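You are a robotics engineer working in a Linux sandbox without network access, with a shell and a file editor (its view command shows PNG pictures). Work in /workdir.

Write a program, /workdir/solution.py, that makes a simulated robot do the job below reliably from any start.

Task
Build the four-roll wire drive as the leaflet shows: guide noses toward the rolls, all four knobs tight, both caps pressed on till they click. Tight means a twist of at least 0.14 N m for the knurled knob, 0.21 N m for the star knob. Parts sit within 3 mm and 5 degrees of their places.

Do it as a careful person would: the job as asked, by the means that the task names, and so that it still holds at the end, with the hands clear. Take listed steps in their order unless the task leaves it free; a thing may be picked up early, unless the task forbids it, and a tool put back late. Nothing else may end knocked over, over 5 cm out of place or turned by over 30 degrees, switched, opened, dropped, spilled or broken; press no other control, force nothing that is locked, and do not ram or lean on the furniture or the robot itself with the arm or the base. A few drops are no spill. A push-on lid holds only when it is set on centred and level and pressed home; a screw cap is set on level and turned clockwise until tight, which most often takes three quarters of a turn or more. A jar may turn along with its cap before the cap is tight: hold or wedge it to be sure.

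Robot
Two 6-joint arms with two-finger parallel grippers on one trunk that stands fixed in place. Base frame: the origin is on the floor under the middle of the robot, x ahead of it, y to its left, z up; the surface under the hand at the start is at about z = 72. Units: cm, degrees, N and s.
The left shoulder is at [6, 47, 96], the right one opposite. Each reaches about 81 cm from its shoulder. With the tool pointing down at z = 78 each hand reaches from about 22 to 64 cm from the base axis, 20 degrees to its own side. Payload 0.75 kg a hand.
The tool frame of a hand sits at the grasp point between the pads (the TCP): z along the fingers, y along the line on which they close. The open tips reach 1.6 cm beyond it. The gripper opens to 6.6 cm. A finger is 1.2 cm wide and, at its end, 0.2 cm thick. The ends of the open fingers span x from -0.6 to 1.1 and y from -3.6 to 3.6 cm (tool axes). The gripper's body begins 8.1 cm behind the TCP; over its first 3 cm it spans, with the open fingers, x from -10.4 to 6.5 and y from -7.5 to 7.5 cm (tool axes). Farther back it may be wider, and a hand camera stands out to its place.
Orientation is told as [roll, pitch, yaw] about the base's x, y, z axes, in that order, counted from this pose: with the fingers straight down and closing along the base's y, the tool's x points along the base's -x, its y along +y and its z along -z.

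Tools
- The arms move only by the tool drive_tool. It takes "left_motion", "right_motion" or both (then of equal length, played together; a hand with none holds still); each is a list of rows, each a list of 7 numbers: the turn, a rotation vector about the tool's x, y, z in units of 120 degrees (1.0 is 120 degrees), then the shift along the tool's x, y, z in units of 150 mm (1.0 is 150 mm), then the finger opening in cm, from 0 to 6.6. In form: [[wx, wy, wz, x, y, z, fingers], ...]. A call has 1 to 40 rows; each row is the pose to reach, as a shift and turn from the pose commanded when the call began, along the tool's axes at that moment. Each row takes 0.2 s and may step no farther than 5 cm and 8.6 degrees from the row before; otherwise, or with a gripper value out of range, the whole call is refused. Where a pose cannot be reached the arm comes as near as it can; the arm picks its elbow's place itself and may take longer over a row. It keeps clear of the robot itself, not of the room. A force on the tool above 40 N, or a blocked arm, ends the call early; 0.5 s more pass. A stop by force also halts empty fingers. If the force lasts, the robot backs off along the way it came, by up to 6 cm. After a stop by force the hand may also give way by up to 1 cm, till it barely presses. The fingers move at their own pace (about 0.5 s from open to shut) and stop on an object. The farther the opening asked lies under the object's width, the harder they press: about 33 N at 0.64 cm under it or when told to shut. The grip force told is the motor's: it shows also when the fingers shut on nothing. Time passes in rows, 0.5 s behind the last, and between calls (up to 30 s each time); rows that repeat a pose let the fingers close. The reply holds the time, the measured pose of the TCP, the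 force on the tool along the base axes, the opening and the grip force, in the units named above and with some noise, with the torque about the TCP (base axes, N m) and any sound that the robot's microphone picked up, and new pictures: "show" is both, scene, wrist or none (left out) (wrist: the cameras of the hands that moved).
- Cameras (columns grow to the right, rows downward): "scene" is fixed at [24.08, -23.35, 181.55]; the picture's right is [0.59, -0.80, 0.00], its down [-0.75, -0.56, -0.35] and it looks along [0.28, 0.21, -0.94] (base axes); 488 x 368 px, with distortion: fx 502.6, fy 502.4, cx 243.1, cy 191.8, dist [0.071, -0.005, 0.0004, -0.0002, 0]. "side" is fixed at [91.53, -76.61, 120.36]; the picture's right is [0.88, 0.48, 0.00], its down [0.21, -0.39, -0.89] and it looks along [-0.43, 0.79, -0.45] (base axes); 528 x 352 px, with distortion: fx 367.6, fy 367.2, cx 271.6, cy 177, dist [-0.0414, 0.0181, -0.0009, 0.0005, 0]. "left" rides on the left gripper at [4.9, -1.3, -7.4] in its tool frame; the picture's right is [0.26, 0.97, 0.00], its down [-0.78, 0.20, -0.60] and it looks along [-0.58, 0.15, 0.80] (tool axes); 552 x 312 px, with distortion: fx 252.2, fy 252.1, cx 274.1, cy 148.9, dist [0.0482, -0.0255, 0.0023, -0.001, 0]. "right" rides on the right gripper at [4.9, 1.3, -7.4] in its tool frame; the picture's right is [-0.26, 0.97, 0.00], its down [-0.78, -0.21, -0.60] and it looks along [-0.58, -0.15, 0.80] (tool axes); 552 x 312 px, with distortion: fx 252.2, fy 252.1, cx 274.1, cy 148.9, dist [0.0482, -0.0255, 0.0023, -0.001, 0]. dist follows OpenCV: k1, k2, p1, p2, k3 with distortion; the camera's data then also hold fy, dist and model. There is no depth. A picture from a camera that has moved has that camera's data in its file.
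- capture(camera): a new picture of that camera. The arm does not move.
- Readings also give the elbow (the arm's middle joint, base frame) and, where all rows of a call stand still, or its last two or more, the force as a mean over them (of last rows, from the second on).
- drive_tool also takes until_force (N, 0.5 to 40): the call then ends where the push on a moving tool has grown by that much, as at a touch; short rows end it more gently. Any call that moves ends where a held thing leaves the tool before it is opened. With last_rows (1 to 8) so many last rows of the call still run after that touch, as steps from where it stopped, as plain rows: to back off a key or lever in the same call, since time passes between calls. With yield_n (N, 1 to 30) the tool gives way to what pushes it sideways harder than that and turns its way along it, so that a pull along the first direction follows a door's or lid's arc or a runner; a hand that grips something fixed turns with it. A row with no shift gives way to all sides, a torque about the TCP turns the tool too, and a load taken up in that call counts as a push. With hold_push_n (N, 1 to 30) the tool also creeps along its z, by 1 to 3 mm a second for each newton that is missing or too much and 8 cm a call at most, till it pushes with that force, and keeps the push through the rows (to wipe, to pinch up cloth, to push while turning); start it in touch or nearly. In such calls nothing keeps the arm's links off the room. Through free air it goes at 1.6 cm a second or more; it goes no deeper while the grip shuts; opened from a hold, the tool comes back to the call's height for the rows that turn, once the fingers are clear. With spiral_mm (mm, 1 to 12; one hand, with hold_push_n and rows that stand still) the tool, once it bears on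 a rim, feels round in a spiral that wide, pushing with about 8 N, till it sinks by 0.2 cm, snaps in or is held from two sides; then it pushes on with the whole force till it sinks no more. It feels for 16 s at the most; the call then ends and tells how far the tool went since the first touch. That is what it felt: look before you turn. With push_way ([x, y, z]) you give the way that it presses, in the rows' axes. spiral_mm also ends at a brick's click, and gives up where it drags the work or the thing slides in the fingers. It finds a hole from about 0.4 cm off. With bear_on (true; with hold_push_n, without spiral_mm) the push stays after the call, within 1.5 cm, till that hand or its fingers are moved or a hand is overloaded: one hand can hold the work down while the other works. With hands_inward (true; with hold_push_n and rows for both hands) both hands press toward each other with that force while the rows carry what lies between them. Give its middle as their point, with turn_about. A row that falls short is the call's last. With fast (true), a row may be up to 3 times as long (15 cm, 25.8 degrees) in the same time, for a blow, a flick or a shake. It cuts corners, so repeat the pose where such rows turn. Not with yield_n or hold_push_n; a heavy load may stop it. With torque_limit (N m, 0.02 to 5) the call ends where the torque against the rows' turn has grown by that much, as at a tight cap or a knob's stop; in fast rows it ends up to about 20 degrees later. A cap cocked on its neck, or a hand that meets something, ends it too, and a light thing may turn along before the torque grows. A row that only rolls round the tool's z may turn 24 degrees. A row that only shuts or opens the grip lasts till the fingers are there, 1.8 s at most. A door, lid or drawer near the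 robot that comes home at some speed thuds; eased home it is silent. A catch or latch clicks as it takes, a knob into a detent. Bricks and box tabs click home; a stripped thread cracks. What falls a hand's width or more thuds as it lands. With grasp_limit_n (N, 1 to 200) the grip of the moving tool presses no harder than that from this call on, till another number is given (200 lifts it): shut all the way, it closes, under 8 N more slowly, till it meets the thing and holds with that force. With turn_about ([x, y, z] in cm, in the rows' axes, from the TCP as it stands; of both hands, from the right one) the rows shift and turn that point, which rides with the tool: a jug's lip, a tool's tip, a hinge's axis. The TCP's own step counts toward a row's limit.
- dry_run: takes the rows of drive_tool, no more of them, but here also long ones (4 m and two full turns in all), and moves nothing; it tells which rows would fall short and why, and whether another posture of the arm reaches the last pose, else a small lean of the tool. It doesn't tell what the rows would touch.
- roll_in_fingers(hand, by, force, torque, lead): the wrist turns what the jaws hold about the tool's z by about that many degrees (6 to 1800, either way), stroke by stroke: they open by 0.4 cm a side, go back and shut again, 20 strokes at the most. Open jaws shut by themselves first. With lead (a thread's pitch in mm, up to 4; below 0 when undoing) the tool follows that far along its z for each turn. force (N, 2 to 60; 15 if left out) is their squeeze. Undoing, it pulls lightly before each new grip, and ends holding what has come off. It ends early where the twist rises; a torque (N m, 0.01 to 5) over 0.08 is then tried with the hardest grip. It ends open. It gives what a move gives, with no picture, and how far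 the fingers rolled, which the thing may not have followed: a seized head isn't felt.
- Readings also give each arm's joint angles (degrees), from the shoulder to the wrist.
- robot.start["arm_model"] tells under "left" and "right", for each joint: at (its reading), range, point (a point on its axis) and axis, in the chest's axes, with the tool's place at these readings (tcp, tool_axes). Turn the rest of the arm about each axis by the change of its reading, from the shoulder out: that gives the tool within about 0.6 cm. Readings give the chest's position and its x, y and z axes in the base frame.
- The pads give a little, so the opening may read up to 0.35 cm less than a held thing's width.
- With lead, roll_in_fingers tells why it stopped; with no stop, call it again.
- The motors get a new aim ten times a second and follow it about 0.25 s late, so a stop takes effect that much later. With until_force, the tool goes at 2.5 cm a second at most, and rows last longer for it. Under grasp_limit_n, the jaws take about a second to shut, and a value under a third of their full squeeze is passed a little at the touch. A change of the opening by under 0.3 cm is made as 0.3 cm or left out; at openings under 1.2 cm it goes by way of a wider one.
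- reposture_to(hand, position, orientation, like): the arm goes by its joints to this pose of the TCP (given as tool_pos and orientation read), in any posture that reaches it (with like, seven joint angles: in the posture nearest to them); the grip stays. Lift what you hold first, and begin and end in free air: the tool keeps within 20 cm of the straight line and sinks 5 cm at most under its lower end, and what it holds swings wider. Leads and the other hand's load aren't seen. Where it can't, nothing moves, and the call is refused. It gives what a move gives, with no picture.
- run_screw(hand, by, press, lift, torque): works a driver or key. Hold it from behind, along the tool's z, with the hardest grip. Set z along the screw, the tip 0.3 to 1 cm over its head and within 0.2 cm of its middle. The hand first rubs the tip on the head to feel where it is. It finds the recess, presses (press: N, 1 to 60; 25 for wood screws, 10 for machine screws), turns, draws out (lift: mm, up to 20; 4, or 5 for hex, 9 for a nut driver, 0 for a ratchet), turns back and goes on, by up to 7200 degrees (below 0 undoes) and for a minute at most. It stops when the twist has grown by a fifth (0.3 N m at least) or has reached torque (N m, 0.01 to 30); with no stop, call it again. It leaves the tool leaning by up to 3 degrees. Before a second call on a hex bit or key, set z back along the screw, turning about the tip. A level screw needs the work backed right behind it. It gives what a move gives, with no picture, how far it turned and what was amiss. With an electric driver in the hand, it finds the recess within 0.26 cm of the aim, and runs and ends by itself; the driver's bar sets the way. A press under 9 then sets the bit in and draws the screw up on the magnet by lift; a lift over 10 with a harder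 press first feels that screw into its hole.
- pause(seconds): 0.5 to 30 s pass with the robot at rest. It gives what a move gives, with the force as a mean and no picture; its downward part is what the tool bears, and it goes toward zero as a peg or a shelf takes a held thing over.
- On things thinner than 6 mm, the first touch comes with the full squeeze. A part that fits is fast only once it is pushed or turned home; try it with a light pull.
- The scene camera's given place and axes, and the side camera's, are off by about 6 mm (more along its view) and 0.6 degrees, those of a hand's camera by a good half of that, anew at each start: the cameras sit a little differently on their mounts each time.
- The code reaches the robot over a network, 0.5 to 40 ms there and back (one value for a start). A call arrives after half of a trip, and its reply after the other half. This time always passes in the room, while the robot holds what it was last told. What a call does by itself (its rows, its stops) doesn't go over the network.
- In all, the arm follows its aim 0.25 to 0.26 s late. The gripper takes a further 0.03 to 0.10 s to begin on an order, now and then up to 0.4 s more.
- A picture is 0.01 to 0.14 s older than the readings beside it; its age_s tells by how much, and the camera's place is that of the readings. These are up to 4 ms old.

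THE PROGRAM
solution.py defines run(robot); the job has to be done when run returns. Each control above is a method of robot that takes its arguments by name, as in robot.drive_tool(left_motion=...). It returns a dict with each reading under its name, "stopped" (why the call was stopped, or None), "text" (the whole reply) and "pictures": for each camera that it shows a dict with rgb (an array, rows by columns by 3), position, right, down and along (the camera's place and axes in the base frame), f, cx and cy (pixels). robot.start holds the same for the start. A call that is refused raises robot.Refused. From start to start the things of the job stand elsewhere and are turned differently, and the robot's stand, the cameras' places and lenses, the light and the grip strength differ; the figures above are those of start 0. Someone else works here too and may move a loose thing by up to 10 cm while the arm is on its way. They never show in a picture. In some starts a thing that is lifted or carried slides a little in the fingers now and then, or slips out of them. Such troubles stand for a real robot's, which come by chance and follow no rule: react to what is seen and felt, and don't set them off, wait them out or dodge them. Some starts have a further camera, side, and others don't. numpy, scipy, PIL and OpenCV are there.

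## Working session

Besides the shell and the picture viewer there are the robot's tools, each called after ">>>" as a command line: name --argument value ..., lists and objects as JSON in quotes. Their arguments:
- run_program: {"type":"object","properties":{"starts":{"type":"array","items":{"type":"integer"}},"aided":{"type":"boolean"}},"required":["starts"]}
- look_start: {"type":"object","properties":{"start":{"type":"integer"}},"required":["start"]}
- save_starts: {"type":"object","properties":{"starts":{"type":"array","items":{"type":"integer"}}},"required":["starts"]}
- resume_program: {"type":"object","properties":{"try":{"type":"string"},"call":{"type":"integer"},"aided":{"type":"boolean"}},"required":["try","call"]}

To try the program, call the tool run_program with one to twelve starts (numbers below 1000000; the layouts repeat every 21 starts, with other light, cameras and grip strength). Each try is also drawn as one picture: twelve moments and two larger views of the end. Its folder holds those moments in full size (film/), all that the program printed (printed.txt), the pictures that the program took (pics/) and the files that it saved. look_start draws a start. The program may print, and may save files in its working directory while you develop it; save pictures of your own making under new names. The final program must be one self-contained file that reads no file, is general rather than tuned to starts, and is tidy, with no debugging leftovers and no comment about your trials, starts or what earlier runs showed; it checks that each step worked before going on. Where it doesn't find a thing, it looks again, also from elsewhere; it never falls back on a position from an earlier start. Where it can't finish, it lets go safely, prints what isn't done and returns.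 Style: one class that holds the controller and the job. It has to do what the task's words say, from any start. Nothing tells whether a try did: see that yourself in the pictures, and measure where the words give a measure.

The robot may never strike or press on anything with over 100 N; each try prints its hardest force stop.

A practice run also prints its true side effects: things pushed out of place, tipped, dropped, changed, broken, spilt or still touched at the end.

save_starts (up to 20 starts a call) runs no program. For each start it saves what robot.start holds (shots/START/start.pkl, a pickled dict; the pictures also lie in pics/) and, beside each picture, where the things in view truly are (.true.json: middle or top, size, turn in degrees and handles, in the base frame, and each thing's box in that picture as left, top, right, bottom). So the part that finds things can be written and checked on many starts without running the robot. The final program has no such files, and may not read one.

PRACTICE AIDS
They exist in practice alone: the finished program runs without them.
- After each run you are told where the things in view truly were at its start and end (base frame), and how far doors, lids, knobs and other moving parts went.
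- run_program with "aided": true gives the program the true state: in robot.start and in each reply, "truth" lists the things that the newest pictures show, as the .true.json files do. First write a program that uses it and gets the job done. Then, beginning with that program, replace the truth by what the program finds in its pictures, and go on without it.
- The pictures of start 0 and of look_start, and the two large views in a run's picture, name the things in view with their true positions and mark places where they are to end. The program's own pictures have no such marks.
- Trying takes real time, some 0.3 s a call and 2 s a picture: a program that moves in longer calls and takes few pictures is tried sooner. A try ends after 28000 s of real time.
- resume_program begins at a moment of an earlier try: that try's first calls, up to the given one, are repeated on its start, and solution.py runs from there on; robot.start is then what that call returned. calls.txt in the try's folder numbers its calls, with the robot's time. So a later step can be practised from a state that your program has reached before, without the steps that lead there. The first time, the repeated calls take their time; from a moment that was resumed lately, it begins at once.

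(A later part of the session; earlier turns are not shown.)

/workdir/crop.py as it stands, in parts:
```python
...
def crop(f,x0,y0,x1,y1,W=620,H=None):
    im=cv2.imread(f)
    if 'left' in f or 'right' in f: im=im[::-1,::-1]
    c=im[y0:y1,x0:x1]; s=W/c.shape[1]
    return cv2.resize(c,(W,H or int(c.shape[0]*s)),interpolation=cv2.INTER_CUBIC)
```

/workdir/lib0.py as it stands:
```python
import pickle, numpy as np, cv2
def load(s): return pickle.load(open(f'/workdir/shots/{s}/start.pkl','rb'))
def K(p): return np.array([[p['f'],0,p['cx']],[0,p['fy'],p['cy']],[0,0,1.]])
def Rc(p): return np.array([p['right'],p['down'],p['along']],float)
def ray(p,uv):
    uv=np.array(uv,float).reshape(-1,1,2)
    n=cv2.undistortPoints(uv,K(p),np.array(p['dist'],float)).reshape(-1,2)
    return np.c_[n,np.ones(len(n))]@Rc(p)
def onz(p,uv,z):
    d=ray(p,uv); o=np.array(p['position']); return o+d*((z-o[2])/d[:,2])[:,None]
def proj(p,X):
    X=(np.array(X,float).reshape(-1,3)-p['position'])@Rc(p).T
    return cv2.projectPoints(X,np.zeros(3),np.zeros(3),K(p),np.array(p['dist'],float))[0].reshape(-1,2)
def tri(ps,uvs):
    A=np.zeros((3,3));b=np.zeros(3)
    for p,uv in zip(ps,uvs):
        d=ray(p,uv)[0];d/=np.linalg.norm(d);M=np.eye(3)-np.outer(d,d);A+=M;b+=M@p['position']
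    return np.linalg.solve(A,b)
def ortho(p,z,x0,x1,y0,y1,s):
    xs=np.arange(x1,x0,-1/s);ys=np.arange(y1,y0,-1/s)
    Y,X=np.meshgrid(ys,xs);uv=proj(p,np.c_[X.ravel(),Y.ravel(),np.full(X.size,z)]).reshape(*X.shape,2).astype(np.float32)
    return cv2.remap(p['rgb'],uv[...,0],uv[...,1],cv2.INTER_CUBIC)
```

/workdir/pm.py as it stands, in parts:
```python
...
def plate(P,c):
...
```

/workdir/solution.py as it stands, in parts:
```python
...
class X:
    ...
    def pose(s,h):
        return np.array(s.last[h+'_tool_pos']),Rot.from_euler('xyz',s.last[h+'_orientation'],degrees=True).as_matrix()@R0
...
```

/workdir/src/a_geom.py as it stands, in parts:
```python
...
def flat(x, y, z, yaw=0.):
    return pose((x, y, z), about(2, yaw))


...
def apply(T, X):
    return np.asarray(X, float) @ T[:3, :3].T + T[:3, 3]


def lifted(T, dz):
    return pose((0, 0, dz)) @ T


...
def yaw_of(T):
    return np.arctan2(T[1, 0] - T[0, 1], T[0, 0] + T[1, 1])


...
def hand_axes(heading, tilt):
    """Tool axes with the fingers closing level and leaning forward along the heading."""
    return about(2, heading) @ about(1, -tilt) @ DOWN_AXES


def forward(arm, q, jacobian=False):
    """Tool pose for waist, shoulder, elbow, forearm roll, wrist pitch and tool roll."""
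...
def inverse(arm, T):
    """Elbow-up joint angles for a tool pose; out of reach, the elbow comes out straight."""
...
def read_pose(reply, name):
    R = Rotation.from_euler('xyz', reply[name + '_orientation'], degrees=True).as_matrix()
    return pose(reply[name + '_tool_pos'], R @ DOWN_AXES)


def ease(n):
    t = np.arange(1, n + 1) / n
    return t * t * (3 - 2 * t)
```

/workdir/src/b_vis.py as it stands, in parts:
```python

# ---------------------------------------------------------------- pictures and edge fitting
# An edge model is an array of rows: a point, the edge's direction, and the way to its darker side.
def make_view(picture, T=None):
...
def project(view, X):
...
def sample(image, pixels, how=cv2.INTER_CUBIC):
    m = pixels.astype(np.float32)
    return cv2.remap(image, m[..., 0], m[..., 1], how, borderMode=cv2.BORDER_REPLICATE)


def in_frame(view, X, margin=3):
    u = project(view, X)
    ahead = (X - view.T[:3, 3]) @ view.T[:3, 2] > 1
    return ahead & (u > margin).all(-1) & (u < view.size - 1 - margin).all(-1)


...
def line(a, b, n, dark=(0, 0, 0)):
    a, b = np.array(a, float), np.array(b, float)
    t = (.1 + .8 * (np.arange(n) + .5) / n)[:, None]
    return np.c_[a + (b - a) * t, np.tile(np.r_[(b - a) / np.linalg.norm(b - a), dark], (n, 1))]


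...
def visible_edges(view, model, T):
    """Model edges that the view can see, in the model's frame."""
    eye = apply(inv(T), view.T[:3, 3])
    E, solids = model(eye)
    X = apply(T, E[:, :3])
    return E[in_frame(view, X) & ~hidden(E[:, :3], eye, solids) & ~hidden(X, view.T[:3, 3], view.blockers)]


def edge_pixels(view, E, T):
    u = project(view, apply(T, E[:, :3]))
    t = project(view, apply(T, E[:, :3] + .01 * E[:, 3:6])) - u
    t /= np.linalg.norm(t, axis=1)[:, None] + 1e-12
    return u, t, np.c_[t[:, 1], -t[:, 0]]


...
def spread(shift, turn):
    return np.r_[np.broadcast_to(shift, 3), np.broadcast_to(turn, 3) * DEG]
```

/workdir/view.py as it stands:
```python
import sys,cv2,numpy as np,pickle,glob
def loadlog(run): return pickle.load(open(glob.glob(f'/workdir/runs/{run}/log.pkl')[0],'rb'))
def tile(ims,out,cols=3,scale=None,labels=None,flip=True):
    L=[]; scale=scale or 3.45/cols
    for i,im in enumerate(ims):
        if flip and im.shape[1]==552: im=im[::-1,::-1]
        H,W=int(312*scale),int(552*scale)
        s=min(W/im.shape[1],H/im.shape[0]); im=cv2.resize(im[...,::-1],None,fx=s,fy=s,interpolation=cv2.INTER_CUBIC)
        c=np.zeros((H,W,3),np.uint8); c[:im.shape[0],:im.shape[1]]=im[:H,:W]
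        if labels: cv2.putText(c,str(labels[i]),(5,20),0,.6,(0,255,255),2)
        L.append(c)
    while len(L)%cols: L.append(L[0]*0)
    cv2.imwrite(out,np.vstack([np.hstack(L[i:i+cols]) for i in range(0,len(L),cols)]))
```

```bash
cd /workdir; python - <<'E'
import re
s=open('src/e_core.py').read()
s=s.replace("""max_nfev=15,
                                           method='lm' if False else 'trf').x)""","max_nfev=15).x)")
s=s.replace("bias=np.zeros(6),","bias=np.zeros((2, 6)),").replace("arm.command, arm.bias, arm.way = arm.q - self.sag(arm, arm.q), np.zeros(6), np.zeros(6)","arm.command, arm.way = arm.q - self.sag(arm, arm.q), np.zeros(6)")
s=s.replace("return q - self.sag(arm, q) - arm.bias + FRICTION * way","return q - self.sag(arm, q) + FRICTION * way - (arm.bias[0] * (1 - way) + arm.bias[1] * (1 + way)) / 2")
s=s.replace("""    # ------------------------------------------------------------ looking
""","""    def learn(self, arm, target, joints):
        \"\"\"Book what the joints missed their target by on the side they came from.\"\"\"
        miss = (arm.q + arm.offset - target) * joints
        for row, way in enumerate((-1, 1)):
            arm.bias[row] += miss * np.where(arm.way == way, 1, .3)
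        arm.bias = arm.bias.clip(-2 * DEG, 2 * DEG)

    def glide(self, arm, goal, stride=1., **options):
        path = self.straight(arm, goal, stride)
        moving = np.abs(path[-1] - arm.q - arm.offset) > .3 * DEG
        done = self.follow(arm, path, **options)
        if done:
            self.learn(arm, path[-1], moving)
        return done

    def travel(self, arm, goal, height=85., **options):
        \"\"\"Up, across at a safe height and down.\"\"\"
        start = self.tool(arm)
        top = [lifted(T, max(0, height - T[2, 3])) for T in (start, goal)]
        path = self.straight(arm, top[0], 2.) if top[0][2, 3] > start[2, 3] + .3 else [arm.q + arm.offset]
        path += self.curved(arm, path[-1], inverse(arm, top[1]))
        drop = top[1][2, 3] - goal[2, 3]
        if drop > 0:
            path += [inverse(arm, lifted(goal, drop * (1 - t))) for t in ease(int(drop * .75) + 2)]
        arm.bias *= .5
        done = self.follow(arm, path, **options)
        if done:
            self.learn(arm, path[-1], np.abs(path[-1] - path[max(-len(path), -4)]) > .3 * DEG)
        return done

    def settle(self, arm, goal, point=(0, 0, 0), slack=(.04, .04, .15, .8, .8, .6), tries=6):
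        \"\"\"Bring a point of the tool to its goal; the last bit is left to the wrist, which sticks least.\"\"\"
        scale = spread(slack[:3], slack[3:])
        for attempt in range(tries + 1):
            q = arm.q + arm.offset
            T, J = forward(arm, q, True)
            J[:3] += np.cross(J[3:].T, T[:3, :3] @ point).T
            error = np.r_[apply(goal, point) - apply(T, point), T[:3, :3] @ gap(T, goal)[3:]] / scale
            if np.abs(error).max() < 1 or attempt == tries:
                break
            J /= scale[:, None]
            for joints in ([3, 4, 5], [0, 3, 4, 5], [1, 3, 4, 5], [2, 3, 4, 5], [0, 1, 3, 4, 5], range(6)):
                change = np.zeros(6)
                change[list(joints)] = np.linalg.lstsq(J[:, list(joints)], error, rcond=None)[0]
                if np.abs(error - J @ change).max() < .7:
                    break
            moving = np.abs(change) > .04 * DEG
            arm.way = np.where(moving, np.sign(change), arm.way)
            self.send(arm, [np.where(moving, self.aim(arm, q + change, arm.way), arm.command)] * 2)
            self.learn(arm, q + change, moving)
            self.trace.append((arm.name, error * scale, change, arm.q + arm.offset - q))
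        return np.abs(error).max()

    # ------------------------------------------------------------ looking
""")
s=s.replace("        self.plate = None\n","        self.plate = None\n        self.trace = []\n")
s+='''
    # ------------------------------------------------------------ finding the plate

    def park(self, arm):
        self.travel(arm, pose((27, 38 * arm.side, 96), hand_axes(-10 * DEG * arm.side, 0)), 88.)

    def viewpoint(self, arm, target, heading, tilt, distance):
        """Tool pose whose camera sees the target between and beyond the fingers."""
        R = hand_axes(heading, tilt)
        return pose(target - R @ (arm.mount[:3, 3] * (1, 0, 1) + distance * np.array([-.5, 0, .87])), R)

    def bearing(self, arm, point):
        return np.arctan2(point[1] - arm.shoulder[1], point[0] - arm.shoulder[0])

    def in_reach(self, arm, T, elbow=24.):
        q = (inverse(arm, T) - arm.offset) / DEG
        return elbow < q[2] < 150 and 14 < q[4] < 118 and abs(q[3]) < 165 and abs(q[5]) < 165

    def guess_plate(self):
        """Rough place of the plate from the scene camera: the patch of its size that is greyer than the table."""
        view = make_view(self.robot.capture(camera='scene')['pictures']['scene'])
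        xs, ys = np.arange(25, 85, .25), np.arange(-40, 40, .25)
        grid = np.stack([*np.meshgrid(xs, ys, indexing='ij'), np.full((len(xs), len(ys)), TABLE + PLATE_HEIGHT)], -1)
        image = np.log(sample(view.smooth, project(view, grid)).clip(0) + 8)
        blue = image[..., 2] - image[..., :2].mean(2)
        grey = np.float32(np.abs(blue - np.median(blue[in_frame(view, grid)]) - .25) < .13) * in_frame(view, grid)
        score = 2 * cv2.blur(grey, (83, 75)) - cv2.blur(grey, (99, 91))
        i, j = np.unravel_index(score.argmax(), score.shape)
        return flat(xs[i] - PLATE_OUTLINE[:, 0].mean(), ys[j], TABLE + PLATE_HEIGHT)

    def calibrate_arm(self, arm):
        middle, found = apply(self.plate, (1, 0, 0)), 0
        for turn, tilt, distance in ((-25, 12, 24), (-45, 22, 17), (0, 0, 36), (32, 10, 30), (30, 33, 17),
                                     (0, 18, 16), (-15, 8, 30), (15, 20, 22), (-35, 15, 20), (0, 10, 25)):
            heading = self.bearing(arm, middle) - turn * DEG * arm.side
            poses = [self.viewpoint(arm, middle, heading, (tilt + extra) * DEG, distance) for extra in range(0, 25, 3)]
            poses = [T for T in poses if self.in_reach(arm, T) and T[2, 3] > middle[2] + 6]
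            if not poses:
                continue
            self.travel(arm, poses[0], 0., rest=2, show='wrist')
            view = self.look(arm, self.reply['pictures'][arm.name])
            if found < 3:
                self.sight_fingers(view)
            if self.sight_plate(view, 8 if found == 0 else 4 if found < 3 else 2):
                found += 1
                self.calibrate()
            if found == 6:
                break
        return found >= 4
'''
open('src/e_core.py','w').write(s)
E
cat > src/x_dev.py <<'E'


import pickle, base64, zlib
np.set_printoptions(precision=2,suppress=True,linewidth=220,floatmode='fixed')
class Tap:
    def __init__(s,robot): s._r=robot;s.start=robot.start;s.Refused=robot.Refused;s.log=[('start',{},robot.start,None)];s.W=None;s.truth={};s.states={}
    def __getattr__(s,name):
        f=getattr(s._r,name)
        def call(**k):
            W=s.W
            o=f(**k)
            s.log.append((name,k,o,dict(cal=W.calibration.copy(),cmd=[a.command.copy() for a in W.arms],way=[a.way.copy() for a in W.arms],note=getattr(W,'stage',''))))
            if o.get('stopped') or 'out of reach' in o.get('text','') : print('  [%d] stopped:'%(len(s.log)-1),o.get('stopped'),[l for l in o['text'].split('\n') if 'reach' in l])
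            return o
        return call
    def mark(s,label=''):
        d={k:v for k,v in vars(s.W).items() if k not in ('robot','reply','trace')}
        s.states[len(s.log)-1]=pickle.dumps(d);print('== mark',len(s.log)-1,label,'t',s.W.reply['time'])
    def save(s): pickle.dump(s.log,open('log.pkl','wb'));pickle.dump(s.states,open('states.pkl','wb'));pickle.dump(s.W.trace,open('trace.pkl','wb'))
def begin(robot,state=None):
    R=Tap(robot)
    if state is None: W=WireDrive(R)
    else:
        W=WireDrive.__new__(WireDrive);vars(W).update(pickle.loads(zlib.decompress(base64.b64decode(state))));W.robot=R;W.reply=robot.start;W.trace=[]
    R.W=W;return R,W
def run(robot):
    R,W=begin(robot,globals().get('STATE'))
    try: experiment(R,W)
    except Exception:
        import traceback;print(traceback.format_exc())
    R.save()
E
cat > mk.py <<'E'
import sys,glob,pickle,base64,zlib
# mk.py experiment.py [run call]
s=''.join(open(f).read() for f in sorted(glob.glob('src/[a-x]_*.py')))+'\n'+open(sys.argv[1]).read()
if len(sys.argv)>2:
    st=pickle.load(open(f'runs/{sys.argv[2]}/states.pkl','rb'));s+='\nSTATE=%r\n'%base64.b64encode(zlib.compress(st[int(sys.argv[3])])).decode()
open('solution.py','w').write(s);compile(s,'solution.py','exec')
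E
cat > dev.py <<'E'
import glob
for f in sorted(glob.glob('/workdir/src/[a-x]_*.py')): exec(compile(open(f).read(),f,'exec'))
from view import *
def restore(run,call=None):
    st=pickle.load(open(f'/workdir/runs/{run}/states.pkl','rb'));W=WireDrive.__new__(WireDrive);vars(W).update(pickle.loads(st[max(st) if call is None else call]));W.trace=[];return W
def getview(W,L,i,name=None):
    o=L[i][2];name=name or [k for k in o['pictures'] if k in('left','right')][0];a=getattr(W,name)
    j=i
    while name+'_width' not in L[j][2]: j-=1
    a.width=L[j][2][name+'_width'];return W.look(a,o['pictures'][name])
def draw(v,items,s=3,crop=None):
    im=cv2.resize(v.rgb.astype(np.uint8),None,fx=s,fy=s,interpolation=cv2.INTER_CUBIC)
    for model,T,col in items:
        E=visible_edges(v,model,T)
        if not len(E): continue
        u,t,n=edge_pixels(v,E,T)
        for a,b in zip(u,t):
            a=(a+.5)*s-.5;cv2.line(im,tuple(((a-b*2)*16).astype(int).tolist()),tuple(((a+b*2)*16).astype(int).tolist()),col,1,cv2.LINE_AA,4)
    if crop is not None:
        c=(project(v,crop[0])*s).astype(int);r=crop[1];im=np.pad(im,((r,r),(r,r),(0,0)));c=np.clip(c,0,v.size*s);im=im[c[1]:c[1]+2*r,c[0]:c[0]+2*r]
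    return np.ascontiguousarray(im[::-1,::-1])
def grid(ims,cols,out='/workdir/tmp/a.png',labels=None):
    ims=[im.copy() for im in ims]
    for i,im in enumerate(ims):
        if labels: cv2.putText(im,str(labels[i]),(5,20),0,.6,(255,255,0),2)
    while len(ims)%cols: ims.append(ims[0]*0)
    cv2.imwrite(out,np.vstack([np.hstack(ims[i:i+cols]) for i in range(0,len(ims),cols)])[...,::-1])
E
cat > t9.py <<'E'
from dev import *
from lib0 import load
for s in range(40):
    d=load(s);W=WireDrive(SimpleNamespace(start=d,capture=lambda camera:d));print(s,W.guess_plate()[:2,3],end='  ')
E
python t9.py
cat > exp.py <<'E'
def experiment(R,W):
    for a in W.arms: W.park(a)
    W.plate_guess=W.guess_plate();W.set_calibration(W.calibration);print('guess',W.plate[:3,3])
    truth=R.log[-1][2].get('truth') or R.start['truth']
    truth=truth['things'] if isinstance(truth,dict) else truth
    for a in (W.right,W.left):
        print(W.calibrate_arm(a),len(W.sightings),W.plate[:3,3],yaw_of(W.plate)/DEG,a.offset/DEG,gap(a.nominal_mount,a.mount)/spread(1,1))
        W.park(a)
    R.mark('calibrated')
    a=W.right
    for p,hd,tl in (((52,-8,83),40,20),((62,-1,83),40,48),((54,-4,83),0,28),((40,-10,78),40,20)):
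        T=pose(p,hand_axes(hd*DEG,tl*DEG));W.travel(a,T);print('after travel',(W.tool(a)[:3,3]-p),inverse(a,T)/DEG,a.bias/DEG)
        for d in ((0,0,0),(0,0,-.5),(.15,0,0),(0,.15,0),(0,0,-1)):
            T=pose(d)@T;n=len(W.trace)
            if d[2]: W.glide(a,T,.3);print('  after glide',W.tool(a)[:3,3]-T[:3,3])
            e=W.settle(a,T,(0,0,1));print('  settle %.1f'%e,len(W.trace)-n,W.tool(a)[:3,3]-T[:3,3])
    q=inverse(a,pose((58,-5,86),hand_axes(40*DEG,35*DEG)));W.travel(a,forward(a,q))
    for e in (26,22,19,16,13,10,7,4):
        c=q.copy();c[1]+=(q[2]-e*DEG)/2;c[2]=e*DEG;W.send(a,[c,c]);print('elbow',e,(a.q-c)/DEG,W.reply['right_joint angles'])
    W.park(a)
    seen=set()
    for t in truth:
        if t['name'] in seen: continue
        seen.add(t['name']);c=np.array(t['centre']);a=W.left if c[1]>W.plate[1,3] else W.right;W.stage=t
        if a is not getattr(W,'busy',a): W.park(W.busy)
        W.busy=a
        for tn,tl,dist in ((-40,25,15),(0,0,14),(35,12,15),(0,35,14),(-20,8,21)):
            P=[W.viewpoint(a,c,W.bearing(a,c)-tn*DEG*a.side,(tl+x)*DEG,dist) for x in (0,5,-5,10,-10,15,20)]
            P=[T for T in P if W.in_reach(a,T)]
            if not P: continue
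            T=P[0];near=abs(c[1]-W.plate[1,3])<21 and c[0]>39
            T=lifted(T,max(0,(80 if near else 77.5)-T[2,3]))
            W.travel(a,T,82 if near else 79,rest=2,show='wrist')
        W.glide(a,lifted(W.tool(a),6),2)
    R.mark('end')
E
python mk.py exp.py; python -c "
from view import *
L=loadlog('006_start12');print(L[0][2].keys());print(str(L[0][2].get('truth'))[:500])"
```

```text
0 [53.74 -4.50]  1 [54.99 -4.50]  2 [53.74 -5.00]  3 [54.24  5.50]  4 [55.24 -4.75]  5 [55.24 -4.00]  6 [54.49 -4.25]  7 [52.49 -6.25]  8 [52.74 -5.00]  9 [53.24 -3.50]  10 [52.99 -5.25]  11 [53.74 -5.25]  12 [53.74 -4.50]  13 [54.99 -5.75]  14 [54.24 -4.25]  15 [55.74  5.75]  16 [54.24 -4.75]  17 [53.24 -3.50]  18 [54.49 -4.00]  19 [54.49 -4.00]  20 [54.49 -5.00]  21 [53.99 -4.75]  22 [53.99 -5.00]  23 [54.99 -5.75]  24 [53.24  4.25]  25 [52.99 -5.25]  26 [54.24 -3.50]  27 [54.99 -7.00]  28 [53.99 -5.00]  29 [52.74 -5.50]  30 [53.99 -4.25]  31 [53.99 -4.25]  32 [53.49 -6.00]  33 [53.74 -5.00]  34 [51.99 -6.00]  35 [55.24 -2.25]  36 [53.24  6.00]  37 [54.49 -5.75]  38 [52.24 -3.50]  39 [54.99 -3.75]  dict_keys(['stopped', 'text', 'time', 'left_tool_pos', 'left_orientation', 'left_force', 'left_torque', 'left_width', 'left_finger_force', 'left_joint angles', 'left_elbow', 'right_tool_pos', 'right_orientation', 'right_force', 'right_torque', 'right_width', 'right_finger_force', 'right_joint angles', 'right_elbow', 'chest position', 'chest axes', 'truth', 'pictures', 'arm_model'])
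[{'name': 'motor pinion', 'centre': [43.7, 4.9, 72.5], 'size': [3.5, 3.5, 1.0], 'yaw': -63.0, 'tilt': 0, 'foot_top_z': [72.0, 73.0]}, {'name': 'inlet wire guide', 'centre': [62.0, 21.8, 73.3], 'size': [3.5, 1.2, 2.6], 'yaw': -76.0, 'tilt': 0, 'foot_top_z': [72.0, 74.6]}, {'name': 'middle wire guide', 'centre': [52.3, 32.0, 73.3], 'size': [2.2, 1.2, 2.6], 'yaw': -99.0, 'tilt': 0, 'foot_top_z': [72.0, 74.6]}, {'name': 'outlet wire guide', 'centre': [68.3, 22.5, 73.3], 'size': [3.5, 1.2, 2.6], 'yaw
```

>>> run_program --starts '[1]' --aided true

```text
start 1: the program ran to its end; ended at 471 s after 199 calls; force stops 0; side effects: none; picture: runs/007_start1/film.png
truly, at the start (base frame, cm): motor pinion middle [41.4, 8.5, 72.5], turned -122.0 degrees; inlet wire guide middle [47.3, 25.6, 73.3], turned -117.0 degrees; middle wire guide middle [60.6, 30.2, 73.3], turned -117.0 degrees; outlet wire guide middle [66.7, 23.1, 73.3], turned -84.0 degrees; drive gear middle [49.9, 10.0, 72.5], turned -122.0 degrees; drive roll middle [43.2, 18.1, 72.6], turned -63.0 degrees; pressure arm middle [47.0, -19.7, 73.5], turned -68.0 degrees; pressure roll middle [35.5, -19.2, 72.6], turned -80.0 degrees; drive gear middle [62.7, 13.2, 72.5], turned -70.0 degrees; drive roll middle [54.3, 19.3, 72.6], turned -70.0 degrees; pressure arm middle [64.7, -21.9, 73.5], turned -74.0 degrees; pressure roll middle [44.2, -29.6, 72.6], turned -91.0 degrees; knurled knob middle [62.6, 21.3, 72.7], turned -111.0 degrees; star knob middle [55.2, -23.8, 73.0], turned -91.0 degrees; axle cap middle [58.3, -38.9, 72.7], turned -80.0 degrees; knurled knob middle [46.9, 32.0, 72.7], turned -106.0 degrees
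truly, at the end (base frame, cm): motor pinion middle [41.4, 8.5, 72.5], turned -122.0 degrees; inlet wire guide middle [47.3, 25.6, 73.3], turned -117.0 degrees; middle wire guide middle [60.6, 30.2, 73.3], turned -117.0 degrees; outlet wire guide middle [66.7, 23.1, 73.3], turned -84.0 degrees; drive gear middle [49.9, 10.0, 72.5], turned -122.0 degrees; drive roll middle [43.2, 18.1, 72.6], turned -63.0 degrees; pressure arm middle [47.0, -19.7, 73.5], turned -68.0 degrees; pressure roll middle [35.5, -19.2, 72.6], turned -80.0 degrees; drive gear middle [62.7, 13.2, 72.5], turned -70.0 degrees; drive roll middle [54.3, 19.3, 72.6], turned -70.0 degrees; pressure arm middle [64.7, -21.9, 73.5], turned -74.0 degrees; pressure roll middle [44.2, -29.6, 72.6], turned -91.0 degrees; knurled knob middle [62.6, 21.3, 72.7], turned -111.0 degrees; star knob middle [55.2, -23.8, 73.0], turned -91.0 degrees; axle cap middle [58.3, -38.9, 72.7], turned -80.0 degrees; knurled knob middle [46.9, 32.0, 72.7], turned -106.0 degrees
5 -0.39] [ 0.01  0.13  0.54 -0.16 -0.10  0.39]
True 18 [55.00 -5.38 77.37] -0.638142720230355 [ 0.39  0.53 -1.01 -2.67 -2.79 -3.42] [ 0.20  0.21  0.07 -0.06  0.54 -0.07]
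== mark 17 calibrated t 75.5
after travel [-0.40 -0.01 -0.35] [ 40.32 -33.30  54.82  -0.15  48.48   0.40] [[ 0.24 -0.33  0.38  0.00 -0.83  0.17]
 [ 0.07 -0.28  1.31  0.11 -0.23 -0.05]]
  settle 1.0 4 [-0.02 -0.03  0.07]
  after glide [-0.08  0.10 -0.03]
  settle 0.8 4 [-0.01  0.03 -0.12]
  settle 1.4 6 [-0.01  0.05  0.07]
  settle 0.8 2 [ 0.03 -0.02 -0.01]
  after glide [0.18 0.24 0.24]
  settle 1.5 6 [ 0.06  0.06 -0.02]
after travel [-0.06  0.06  0.05] [ 39.24 -18.19  35.97   1.38  24.23  -1.77] [[ 0.12  0.08  0.52  0.22 -0.23  0.13]
 [ 0.04  0.04  0.56  0.25 -0.40  0.17]]
  settle 1.3 6 [ 0.05 -0.02  0.14]
  after glide [ 0.00 -0.04  0.10]
  settle 0.9 5 [ 0.01 -0.03 -0.04]
  settle 2.3 6 [-0.05  0.09 -0.04]
  settle 0.9 1 [0.03 0.00 0.04]
  after glide [-0.28  0.01 -0.39]
  settle 2.6 6 [0.10 0.04 0.27]
after travel [-0.03  0.02  0.21] [ 48.06 -21.30  33.72 -23.72  60.24  56.81] [[ 0.14  0.34  0.43 -0.16  0.20 -0.47]
 [ 0.04  0.25  0.10  0.49 -0.08 -0.27]]
  settle 4.2 6 [-0.17 -0.11 -0.39]
  after glide [0.02 0.06 0.03]
  settle 3.3 6 [0.06 0.12 0.35]
  settle 1.7 6 [0.06 0.01 0.05]
  settle 0.5 5 [-0.01 -0.02  0.01]
  after glide [0.42 0.48 0.55]
  settle 0.5 6 [ 0.01  0.02 -0.00]
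after travel [-0.19  0.58  0.39] [ 48.57 -44.64  88.27  -6.51  26.73  13.88] [[ 0.22 -0.13  0.94  0.83 -0.33 -0.19]
 [ 0.03 -0.16  0.81  0.13 -0.37 -0.01]]
  settle 0.8 2 [-0.03 -0.01 -0.03]
  after glide [ 0.04 -0.06 -0.01]
  settle 0.8 1 [-0.03  0.00 -0.05]
  settle 3.4 6 [-0.14  0.04 -0.25]
  settle 1.8 6 [-0.07  0.02  0.08]
  after glide [-0.12 -0.26 -0.26]
  settle 1.2 6 [ 0.01 -0.05 -0.07]
elbow 26 [ 0.72 -0.52  2.50 -0.35  0.05  0.99] [39.4, 58.9, 0.0, 39.8, 0.9, 38.3, -1.2]
elbow 22 [ 0.58 -0.31  2.05 -0.06  0.50  0.40] [39.3, 61.1, 0.0, 35.3, 1.1, 38.8, -1.6]
elbow 19 [ 0.62 -0.24  2.07 -0.22  0.21  0.56] [39.3, 62.8, 0.0, 32.2, 1.1, 38.6, -1.6]
elbow 16 [ 0.57 -0.66  3.23 -0.13 -0.33  0.47] [39.3, 64.0, 0.0, 30.1, 1.1, 38.1, -1.5]
elbow 13 [ 0.54 -0.21  2.34 -0.03  0.11  0.46] [39.3, 65.7, 0.0, 26.7, 1.1, 38.4, -1.5]
elbow 10 [ 0.56  0.14  1.49 -0.16  0.41  0.67] [39.3, 67.6, 0.0, 22.7, 1.1, 38.7, -1.4]
elbow 7 [ 0.53  0.58  1.84 -0.10 -0.08  0.61] [39.3, 69.8, 0.0, 19.5, 1.1, 38.6, -1.4]
elbow 4 [ 0.53  0.13  2.25 -0.07 -0.14  0.61] [39.2, 71.1, 0.0, 16.4, 1.1, 38.8, -1.4]
== mark 199 end t 471.2
```

```bash
cd /workdir; head -3 runs/007_start1/printed.txt; cat > t9.py <<'E'
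from dev import *
L=loadlog('007_start1');W=restore('007_start1');a=W.right
pq=pc=0
for i in range(17,85):
    o=L[i][2];q=inverse(a,read_pose(o,'right'));c=L[i+1][3]['cmd'][1]
    print(i,len(L[i][1].get('right_motion',[])),'dc',(c-pc)/DEG,'dq',(q-pq)/DEG,'lag',(q-c)/DEG,'dread',(np.array(o['right_joint angles'])[[0,1,3,4,5,6]]-q/DEG-[0,78.7,11.3,0,0,0])[1:3]);pq,pc=q,c
E
python t9.py
```

```text
guess [54.99 -4.50 77.30]
True 9 [54.13 -4.30 77.37] 0.09477693901208632 [-0.91 -0.17 -0.01  2.72  0.35 -0.39] [ 0.01  0.13  0.54 -0.16 -0.10  0.39]
True 18 [55.00 -5.38 77.37] -0.638142720230355 [ 0.39  0.53 -1.01 -2.67 -2.79 -3.42] [ 0.20  0.21  0.07 -0.06  0.54 -0.07]
17 0 dc [  23.77 -101.25  120.33   -3.04   69.18   13.35] dq [  24.32 -100.78  120.05   -2.62   70.29   13.82] lag [ 0.55  0.47 -0.28  0.42  1.11  0.47] dread [ 0.08 -0.05]
18 30 dc [ 18.83  68.07 -65.04  -0.01 -22.17 -12.52] dq [ 18.27  67.48 -64.20   0.37 -22.84 -12.96] lag [-0.01 -0.12  0.56  0.80  0.45  0.03] dread [ 0.10 -0.15]
19 2 dc [ 0.00  0.00 -0.79 -0.34 -0.22  1.10] dq [ 0.04  0.26 -0.27 -0.25  0.03  0.67] lag [ 0.02  0.14  1.08  0.89  0.70 -0.40] dread [ 0.14 -0.08]
20 2 dc [ 0.00  0.00 -0.90 -0.85  0.73  0.13] dq [ 0.00  0.01 -0.46 -1.16  0.26  0.40] lag [ 0.03  0.15  1.52  0.59  0.23 -0.13] dread [ 0.13 -0.12]
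21 2 dc [ 0.00 -1.38  0.00  0.71 -0.16 -0.91] dq [ 0.02  0.01 -0.57  0.67  0.04 -0.43] lag [0.05 1.54 0.96 0.55 0.43 0.35] dread [ 0.12 -0.05]
22 2 dc [ 0.00  0.00  0.00 -0.60  0.76  0.76] dq [ 0.01 -0.04 -0.02 -0.55  0.76  0.16] lag [ 0.06  1.49  0.94  0.59  0.43 -0.25] dread [ 0.07 -0.14]
23 3 dc [-0.61  2.00  0.50  0.75 -1.03 -0.96] dq [-0.07  0.59  0.10  0.80 -0.71 -0.57] lag [0.60 0.08 0.55 0.65 0.75 0.14] dread [ 0.17 -0.14]
24 2 dc [ 0.00  0.00  0.00 -0.45  0.00  0.90] dq [-0.17  0.00 -0.04 -0.02 -0.25  0.33] lag [ 0.42  0.09  0.51  1.07  0.50 -0.43] dread [ 0.17 -0.10]
25 2 dc [ 0.00  0.00  0.00  0.52  0.30 -0.95] dq [-0.01  0.01  0.02  0.05  0.06 -0.14] lag [0.42 0.09 0.53 0.60 0.26 0.38] dread [ 0.16 -0.12]
26 2 dc [ 0.00  0.00  0.00  0.20  0.21 -0.30] dq [ 0.01  0.12 -0.07  0.24  0.82 -0.65] lag [0.43 0.22 0.46 0.64 0.87 0.04] dread [ 0.14 -0.05]
27 2 dc [ 0.00 -1.50  0.00 -0.46 -0.48  0.87] dq [ 0.01 -0.05  0.10 -0.02 -0.75  0.05] lag [ 0.44  1.66  0.57  1.08  0.60 -0.78] dread [ 0.19 -0.16]
28 2 dc [ 0.00  0.00  0.00 -0.47 -0.30  0.57] dq [-0.06 -0.00 -0.06 -0.70 -0.01  0.80] lag [ 0.39  1.66  0.51  0.86  0.89 -0.56] dread [ 0.09 -0.10]
29 2 dc [ 0.00  0.00  0.00  0.71 -0.19 -0.96] dq [-0.01  0.02 -0.10  0.01  0.08 -0.01] lag [0.38 1.68 0.41 0.15 1.15 0.39] dread [ 0.08 -0.10]
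30 2 dc [ 0.00  0.00  0.00  0.46 -0.13 -0.41] dq [ 0.01 -0.06  0.08  0.84 -0.12 -0.36] lag [0.39 1.62 0.48 0.53 1.16 0.43] dread [ 0.13 -0.18]
31 2 dc [ 0.00  0.00  0.00 -0.74 -0.08  0.00] dq [ 0.01  0.01 -0.07 -0.22  0.04 -0.51] lag [ 0.40  1.63  0.41  1.05  1.27 -0.07] dread [ 0.12 -0.10]
32 2 dc [ 0.00  0.00  0.00 -0.25  0.00  0.88] dq [-0.01  0.03 -0.15 -0.62  0.12  0.31] lag [ 0.40  1.67  0.26  0.68  1.39 -0.64] dread [0.09 0.05]
33 2 dc [0.00 0.00 0.00 0.59 0.49 0.19] dq [-0.00 -0.07  0.11  0.61 -0.11  0.53] lag [ 0.39  1.60  0.36  0.70  0.80 -0.31] dread [ 0.15 -0.06]
34 2 dc [ 0.00  0.00  0.00  0.22 -0.61 -1.35] dq [-0.01 -0.00 -0.05  0.23 -0.57 -0.62] lag [0.38 1.60 0.32 0.70 0.84 0.43] dread [ 0.06 -0.11]
35 2 dc [0.00 1.62 0.00 0.00 0.51 0.00] dq [-0.05  0.13  0.05  0.12  0.22 -0.32] lag [0.33 0.11 0.36 0.82 0.55 0.12] dread [ 0.13 -0.06]
36 5 dc [ 0.63  1.04 -1.15 -0.60 -0.87  1.24] dq [ 0.31  1.27 -0.92 -0.89 -0.32  1.00] lag [ 0.01  0.33  0.59  0.53  1.10 -0.12] dread [ 0.06 -0.04]
37 2 dc [ 0.00  0.00  0.41 -0.23  0.76  0.16] dq [ 0.04  0.01 -0.00 -0.10  0.31  0.28] lag [ 0.05  0.34  0.18  0.66  0.64 -0.00] dread [ 0.06 -0.03]
38 2 dc [ 0.00  0.00  0.35 -0.26  0.00  0.00] dq [ 0.00 -0.07  0.53  0.05  0.24 -0.13] lag [ 0.06  0.27  0.36  0.97  0.88 -0.14] dread [ 0.13 -0.26]
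39 2 dc [ 0.00  0.00  0.00 -0.33 -0.67  0.01] dq [ 0.04  0.05 -0.07 -0.59 -0.67  0.19] lag [0.10 0.32 0.29 0.71 0.88 0.04] dread [ 0.08 -0.09]
40 2 dc [0.00 0.00 0.00 0.09 0.59 0.10] dq [-0.00 -0.00  0.05  0.00  0.06 -0.01] lag [ 0.10  0.31  0.33  0.63  0.35 -0.06] dread [ 0.18 -0.13]
41 2 dc [0.00 0.00 0.00 0.10 0.16 0.10] dq [ 0.03 -0.03  0.25 -0.07 -0.02  0.17] lag [0.13 0.28 0.58 0.46 0.17 0.01] dread [ 0.21 -0.29]
42 2 dc [ 0.00 -1.58  0.00  0.00 -0.68  0.00] dq [-0.01  0.00 -0.20  0.05 -0.11 -0.13] lag [ 0.12  1.87  0.38  0.51  0.74 -0.12] dread [ 0.11 -0.09]
43 13 dc [ -1.59  14.68 -17.76   2.80 -23.34  -3.28] dq [ -1.31  13.11 -18.23   2.92 -22.87  -3.21] lag [ 0.40  0.30 -0.09  0.63  1.22 -0.04] dread [ 0.09 -0.06]
44 2 dc [ 0.00  0.00  0.00 -0.29  0.00  0.63] dq [ 0.02  0.04  0.61 -0.26 -0.35  0.31] lag [ 0.42  0.34  0.52  0.66  0.87 -0.36] dread [ 0.05 -0.07]
45 2 dc [ 0.00 -1.69  0.00 -0.44 -0.88  0.31] dq [-0.02 -0.06  0.16 -0.13 -0.90  0.21] lag [ 0.40  1.96  0.69  0.97  0.85 -0.46] dread [ 0.12 -0.23]
46 2 dc [ 0.00 -0.17  0.00 -0.16  0.34  0.00] dq [ 0.02 -0.01 -0.12 -0.23  0.43  0.28] lag [ 0.42  2.12  0.56  0.90  0.94 -0.18] dread [ 0.12 -0.11]
47 2 dc [ 0.00 -0.12  0.00 -0.11 -0.13 -0.65] dq [-0.04  0.03 -0.39 -0.80  0.20 -0.22] lag [0.39 2.27 0.17 0.21 1.27 0.25] dread [ 0.10 -0.02]
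48 2 dc [ 0.00  0.00  0.00  1.10  0.39 -0.19] dq [ 0.03 -0.09  0.13  1.02 -0.27  0.23] lag [0.42 2.19 0.30 0.13 0.61 0.67] dread [ 0.08 -0.15]
49 2 dc [ 0.00  0.00  0.00 -0.44  0.32 -0.15] dq [-0.02 -0.10  0.03 -0.46  0.24 -0.13] lag [0.40 2.09 0.33 0.11 0.53 0.69] dread [ 0.18 -0.17]
50 4 dc [ 0.00  2.41 -1.06  0.40  0.11 -0.27] dq [-0.02  0.61 -0.42  0.19  0.32 -0.01] lag [ 0.38  0.30  0.96 -0.10  0.74  0.95] dread [ 0.07 -0.05]
51 2 dc [ 0.00  0.13  0.00  0.26 -0.61 -0.06] dq [-0.01 -0.01  0.02  0.04 -0.90  0.01] lag [ 0.38  0.15  0.98 -0.32  0.45  1.02] dread [ 0.08 -0.17]
52 2 dc [ 0.00  0.13  0.00  0.28  0.77 -0.37] dq [-0.04  0.09  0.03  1.34  0.79 -1.50] lag [ 0.34  0.11  1.01  0.74  0.47 -0.11] dread [ 0.09 -0.10]
53 2 dc [ 0.00  0.00  0.00 -0.32 -0.15  1.33] dq [ 0.03 -0.01  0.07 -0.92  0.17  1.79] lag [0.37 0.09 1.08 0.14 0.79 0.36] dread [ 0.21 -0.17]
54 2 dc [ 0.00  0.00  0.00 -0.11 -0.41 -0.52] dq [-0.02  0.08 -0.06 -0.73 -1.04  0.17] lag [ 0.36  0.17  1.02 -0.47  0.16  1.04] dread [ 0.13 -0.11]
55 2 dc [ 0.00  0.00  0.00 -0.21  0.43 -1.01] dq [ 0.02  0.02 -0.07  0.44  0.79 -1.50] lag [0.38 0.19 0.95 0.17 0.52 0.55] dread [ 0.11 -0.04]
56 2 dc [ 0.00  0.00  0.00  0.30 -0.17  1.21] dq [-0.01 -0.01  0.05  0.05 -0.17  1.29] lag [ 0.36  0.18  1.00 -0.07  0.52  0.62] dread [ 0.12 -0.09]
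57 2 dc [ 0.00  0.00  0.00 -0.40 -0.39 -0.22] dq [ 0.01 -0.02  0.04  0.24 -0.34 -0.73] lag [0.37 0.17 1.04 0.57 0.56 0.10] dread [ 0.14 -0.23]
58 2 dc [ 0.00  0.00  0.00 -0.72 -0.09  0.19] dq [ 0.01  0.25 -0.34 -0.36  0.47 -0.02] lag [ 0.38  0.41  0.70  0.93  1.12 -0.10] dread [ 0.19 -0.19]
59 2 dc [ 0.00  0.00  0.00 -0.47 -0.29  0.68] dq [-0.01  0.06 -0.11 -1.31 -0.74  1.44] lag [0.38 0.47 0.59 0.10 0.68 0.66] dread [ 0.13 -0.08]
60 2 dc [ 0.00  0.00  0.00  0.62  0.58 -0.33] dq [ 0.01 -0.07  0.18  0.04  0.30  0.02] lag [ 0.39  0.40  0.76 -0.49  0.40  1.01] dread [ 0.20 -0.25]
61 2 dc [ 0.00  0.00  0.00  0.77  0.05 -0.76] dq [-0.01  0.02 -0.03  1.56  0.02 -1.44] lag [0.38 0.42 0.73 0.30 0.36 0.32] dread [ 0.18 -0.22]
62 2 dc [ 0.00  0.00  0.00  0.11 -0.50 -0.05] dq [-0.05  0.07 -0.10  0.44 -0.37 -0.35] lag [0.33 0.49 0.63 0.63 0.50 0.02] dread [ 0.11 -0.12]
63 6 dc [ 0.55  1.73 -1.41 -0.21  0.68  0.01] dq [ 0.25  1.37 -0.61 -0.86  0.61  0.36] lag [ 0.03  0.12  1.43 -0.02  0.43  0.37] dread [ 0.05 -0.01]
64 3 dc [ 0.00 -2.23  0.00 -1.24 -0.80  1.53] dq [ 0.06 -0.08 -0.59 -1.56 -0.09  2.05] lag [ 0.10  2.27  0.84 -0.34  1.13  0.89] dread [ 0.03 -0.02]
65 2 dc [ 0.00  0.00  0.00 -0.25  0.83  0.00] dq [-0.04 -0.13  0.22  1.28 -0.11 -1.26] lag [ 0.06  2.15  1.06  1.18  0.20 -0.38] dread [ 0.15 -0.25]
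66 2 dc [ 0.00  2.16  0.00 -1.17  0.00 -0.30] dq [ 0.04  0.91 -1.12 -1.85  0.92  0.33] lag [ 0.10  0.90 -0.06  0.50  1.11  0.25] dread [ 0.14 -0.12]
67 2 dc [-0.53 -1.98  0.00  2.08  1.42 -0.49] dq [-0.15 -0.40 -0.10  2.67  1.10 -1.09] lag [ 0.47  2.48 -0.16  1.10  0.79 -0.34] dread [ 0.14 -0.23]
68 2 dc [-0.08  0.00  0.00  0.08 -0.79 -0.22] dq [ 0.00 -0.03 -0.07 -0.95 -0.42  0.61] lag [ 0.55  2.45 -0.23  0.07  1.16  0.49] dread [ 0.17 -0.16]
69 2 dc [ 0.00  0.00  0.16 -0.12 -0.52  0.26] dq [-0.03 -0.20  0.42 -0.14 -0.72  0.21] lag [0.52 2.26 0.03 0.05 0.96 0.43] dread [ 0.17 -0.28]
70 21 dc [  9.40  -3.62   0.33 -25.65  36.14  58.35] dq [  8.84  -5.43  -0.36 -24.49  36.48  57.33] lag [-0.04  0.45 -0.66  1.21  1.31 -0.59] dread [ 0.10 -0.01]
71 2 dc [ 0.00  0.21  0.00 -0.16 -0.17  0.78] dq [ 0.01  0.04  1.02 -0.40 -0.95  0.88] lag [-0.03  0.28  0.36  0.98  0.52 -0.49] dread [ 0.15 -0.24]
72 2 dc [ 0.00 -1.99  0.00  0.00 -0.15  0.29] dq [ 0.04 -0.41  0.08 -0.05  0.13  0.45] lag [ 0.01  1.87  0.44  0.93  0.79 -0.32] dread [ 0.16 -0.11]
73 2 dc [ 0.00  0.00  0.00 -0.15 -0.26 -0.30] dq [-0.01 -0.31  0.37 -0.27 -0.84  0.08] lag [-0.01  1.56  0.81  0.80  0.21  0.05] dread [ 0.17 -0.18]
74 2 dc [-0.55  1.50  0.00 -0.10 -0.08 -0.34] dq [-0.03 -0.02  0.02  0.17  0.13 -0.20] lag [0.51 0.04 0.83 1.08 0.42 0.19] dread [ 0.09 -0.20]
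75 2 dc [-0.10  0.19  0.00  0.40  0.16 -0.12] dq [ 0.03  0.04  0.08 -0.08 -0.05  0.03] lag [ 0.65 -0.11  0.91  0.60  0.21  0.34] dread [ 0.05 -0.09]
76 2 dc [-0.14  0.12  0.00  0.46 -0.07 -0.12] dq [-0.13  0.54 -0.29  0.74  0.55 -0.33] lag [0.66 0.31 0.62 0.89 0.83 0.13] dread [ 0.11 -0.09]
77 2 dc [-0.00  0.54 -0.92  0.13  0.04  0.03] dq [-0.05  0.32 -0.38  0.01 -0.51 -0.16] lag [ 0.61  0.09  1.16  0.77  0.29 -0.06] dread [ 0.08 -0.11]
78 2 dc [ 0.00  0.00  0.00  0.10 -0.13  0.39] dq [-0.09  0.10 -0.14  0.16 -0.17 -0.00] lag [ 0.52  0.19  1.02  0.83  0.25 -0.45] dread [ 0.09 -0.17]
79 2 dc [ 0.00  0.00  0.00  0.00  0.39 -0.57] dq [-0.03  0.12 -0.21  0.09  0.75 -0.02] lag [0.49 0.31 0.81 0.91 0.61 0.09] dread [ 0.17 -0.16]
80 2 dc [ 0.00  0.00  0.00  0.18 -0.43 -0.15] dq [ 0.02  0.03  0.10 -0.16 -0.70  0.07] lag [0.52 0.34 0.91 0.58 0.34 0.32] dread [ 0.14 -0.16]
81 2 dc [ 0.79  0.00  0.00 -0.74  0.40  1.12] dq [ 0.27 -0.02  0.34 -0.60  0.25  0.76] lag [-0.00  0.31  1.26  0.72  0.19 -0.04] dread [ 0.17 -0.21]
82 2 dc [ 0.00 -1.68  0.00 -0.24  0.00 -0.57] dq [ 0.04 -0.97  0.86 -0.38 -0.68  0.03] lag [ 0.04  1.03  2.12  0.58 -0.49  0.56] dread [ 0.03 -0.06]
83 2 dc [-0.81  1.53  0.00  0.47 -0.90 -0.17] dq [-0.19  0.04  0.03  0.52 -0.42 -0.16] lag [ 0.67 -0.47  2.14  0.63 -0.00  0.57] dread [ 0.09 -0.09]
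84 2 dc [-0.09  1.22 -0.98  0.32  1.61 -0.75] dq [-0.02  1.22 -0.74  0.03  1.59 -0.48] lag [ 0.74 -0.47  2.38  0.34 -0.03  0.83] dread [ 0.17 -0.25]
```

```bash
cd /workdir; cat > exp.py <<'E'
def experiment(R,W):
    print(R.start.keys())
    a=W.right
    T=pose((52,-8,85),hand_axes(40*DEG,20*DEG));W.travel(a,T)
    c=a.command.copy()
    for j,s,n in ((4,.1,12),(5,.15,12),(3,.15,12),(0,.07,14),(2,.15,14),(1,.15,16)):
        for sg in (1,-1):
            for i in range(n):
                c=c.copy();c[j]+=sg*s*DEG;W.stage=(j,sg);W.send(a,[c])
    R.mark('end')
E
python mk.py exp.py 007_start1 17; sed -n 1,22p runs/007_start1/calls.txt | cut -c1-150
```

```text
1 3.2 s drive_tool
2 6.9 s drive_tool
3 6.9 s capture
4 12.8 s drive_tool
5 16.3 s drive_tool
6 20.1 s drive_tool
7 24.7 s drive_tool
8 28.4 s drive_tool
9 33.4 s drive_tool
10 39.7 s drive_tool
11 46.6 s drive_tool
12 50.3 s drive_tool
13 54.3 s drive_tool
14 59.1 s drive_tool
15 62.9 s drive_tool
16 67.7 s drive_tool
17 75.5 s drive_tool
18 82.0 s drive_tool
19 82.9 s drive_tool
20 83.8 s drive_tool
21 84.8 s drive_tool
22 85.7 s drive_tool
```

>>> resume_program --try "007_start1" --call 17 --aided true

```text
start 1: the program ran to its end; ended at 197 s after 161 calls; force stops 0; side effects: none; picture: runs/008_start1/film.png
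truly, at the start (base frame, cm): motor pinion middle [41.4, 8.5, 72.5], turned -122.0 degrees; inlet wire guide middle [47.3, 25.6, 73.3], turned -117.0 degrees; middle wire guide middle [60.6, 30.2, 73.3], turned -117.0 degrees; outlet wire guide middle [66.7, 23.1, 73.3], turned -84.0 degrees; drive gear middle [49.9, 10.0, 72.5], turned -122.0 degrees; drive roll middle [43.2, 18.1, 72.6], turned -63.0 degrees; pressure arm middle [47.0, -19.7, 73.5], turned -68.0 degrees; pressure roll middle [35.5, -19.2, 72.6], turned -80.0 degrees; drive gear middle [62.7, 13.2, 72.5], turned -70.0 degrees; drive roll middle [54.3, 19.3, 72.6], turned -70.0 degrees; pressure arm middle [64.7, -21.9, 73.5], turned -74.0 degrees; pressure roll middle [44.2, -29.6, 72.6], turned -91.0 degrees; knurled knob middle [62.6, 21.3, 72.7], turned -111.0 degrees; star knob middle [55.2, -23.8, 73.0], turned -91.0 degrees; axle cap middle [58.3, -38.9, 72.7], turned -80.0 degrees; knurled knob middle [46.9, 32.0, 72.7], turned -106.0 degrees
truly, at the end (base frame, cm): motor pinion middle [41.4, 8.5, 72.5], turned -122.0 degrees; inlet wire guide middle [47.3, 25.6, 73.3], turned -117.0 degrees; middle wire guide middle [60.6, 30.2, 73.3], turned -117.0 degrees; outlet wire guide middle [66.7, 23.1, 73.3], turned -84.0 degrees; drive gear middle [49.9, 10.0, 72.5], turned -122.0 degrees; drive roll middle [43.2, 18.1, 72.6], turned -63.0 degrees; pressure arm middle [47.0, -19.7, 73.5], turned -68.0 degrees; pressure roll middle [35.5, -19.2, 72.6], turned -80.0 degrees; drive gear middle [62.7, 13.2, 72.5], turned -70.0 degrees; drive roll middle [54.3, 19.3, 72.6], turned -70.0 degrees; pressure arm middle [64.7, -21.9, 73.5], turned -74.0 degrees; pressure roll middle [44.2, -29.6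, 72.6], turned -91.0 degrees; knurled knob middle [62.6, 21.3, 72.7], turned -111.0 degrees; star knob middle [55.2, -23.8, 73.0], turned -91.0 degrees; axle cap middle [58.3, -38.9, 72.7], turned -80.0 degrees; knurled knob middle [46.9, 32.0, 72.7], turned -106.0 degrees
dict_keys(['stopped', 'text', 'time', 'left_tool_pos', 'left_orientation', 'left_force', 'left_torque', 'left_width', 'left_finger_force', 'left_joint angles', 'left_elbow', 'right_tool_pos', 'right_orientation', 'right_force', 'right_torque', 'right_width', 'right_finger_force', 'right_joint angles', 'right_elbow', "left joints allow a turn about the tool's z of", 'chest position', 'chest axes', 'truth', 'pictures', 'arm_model'])
== mark 161 end t 196.9
```

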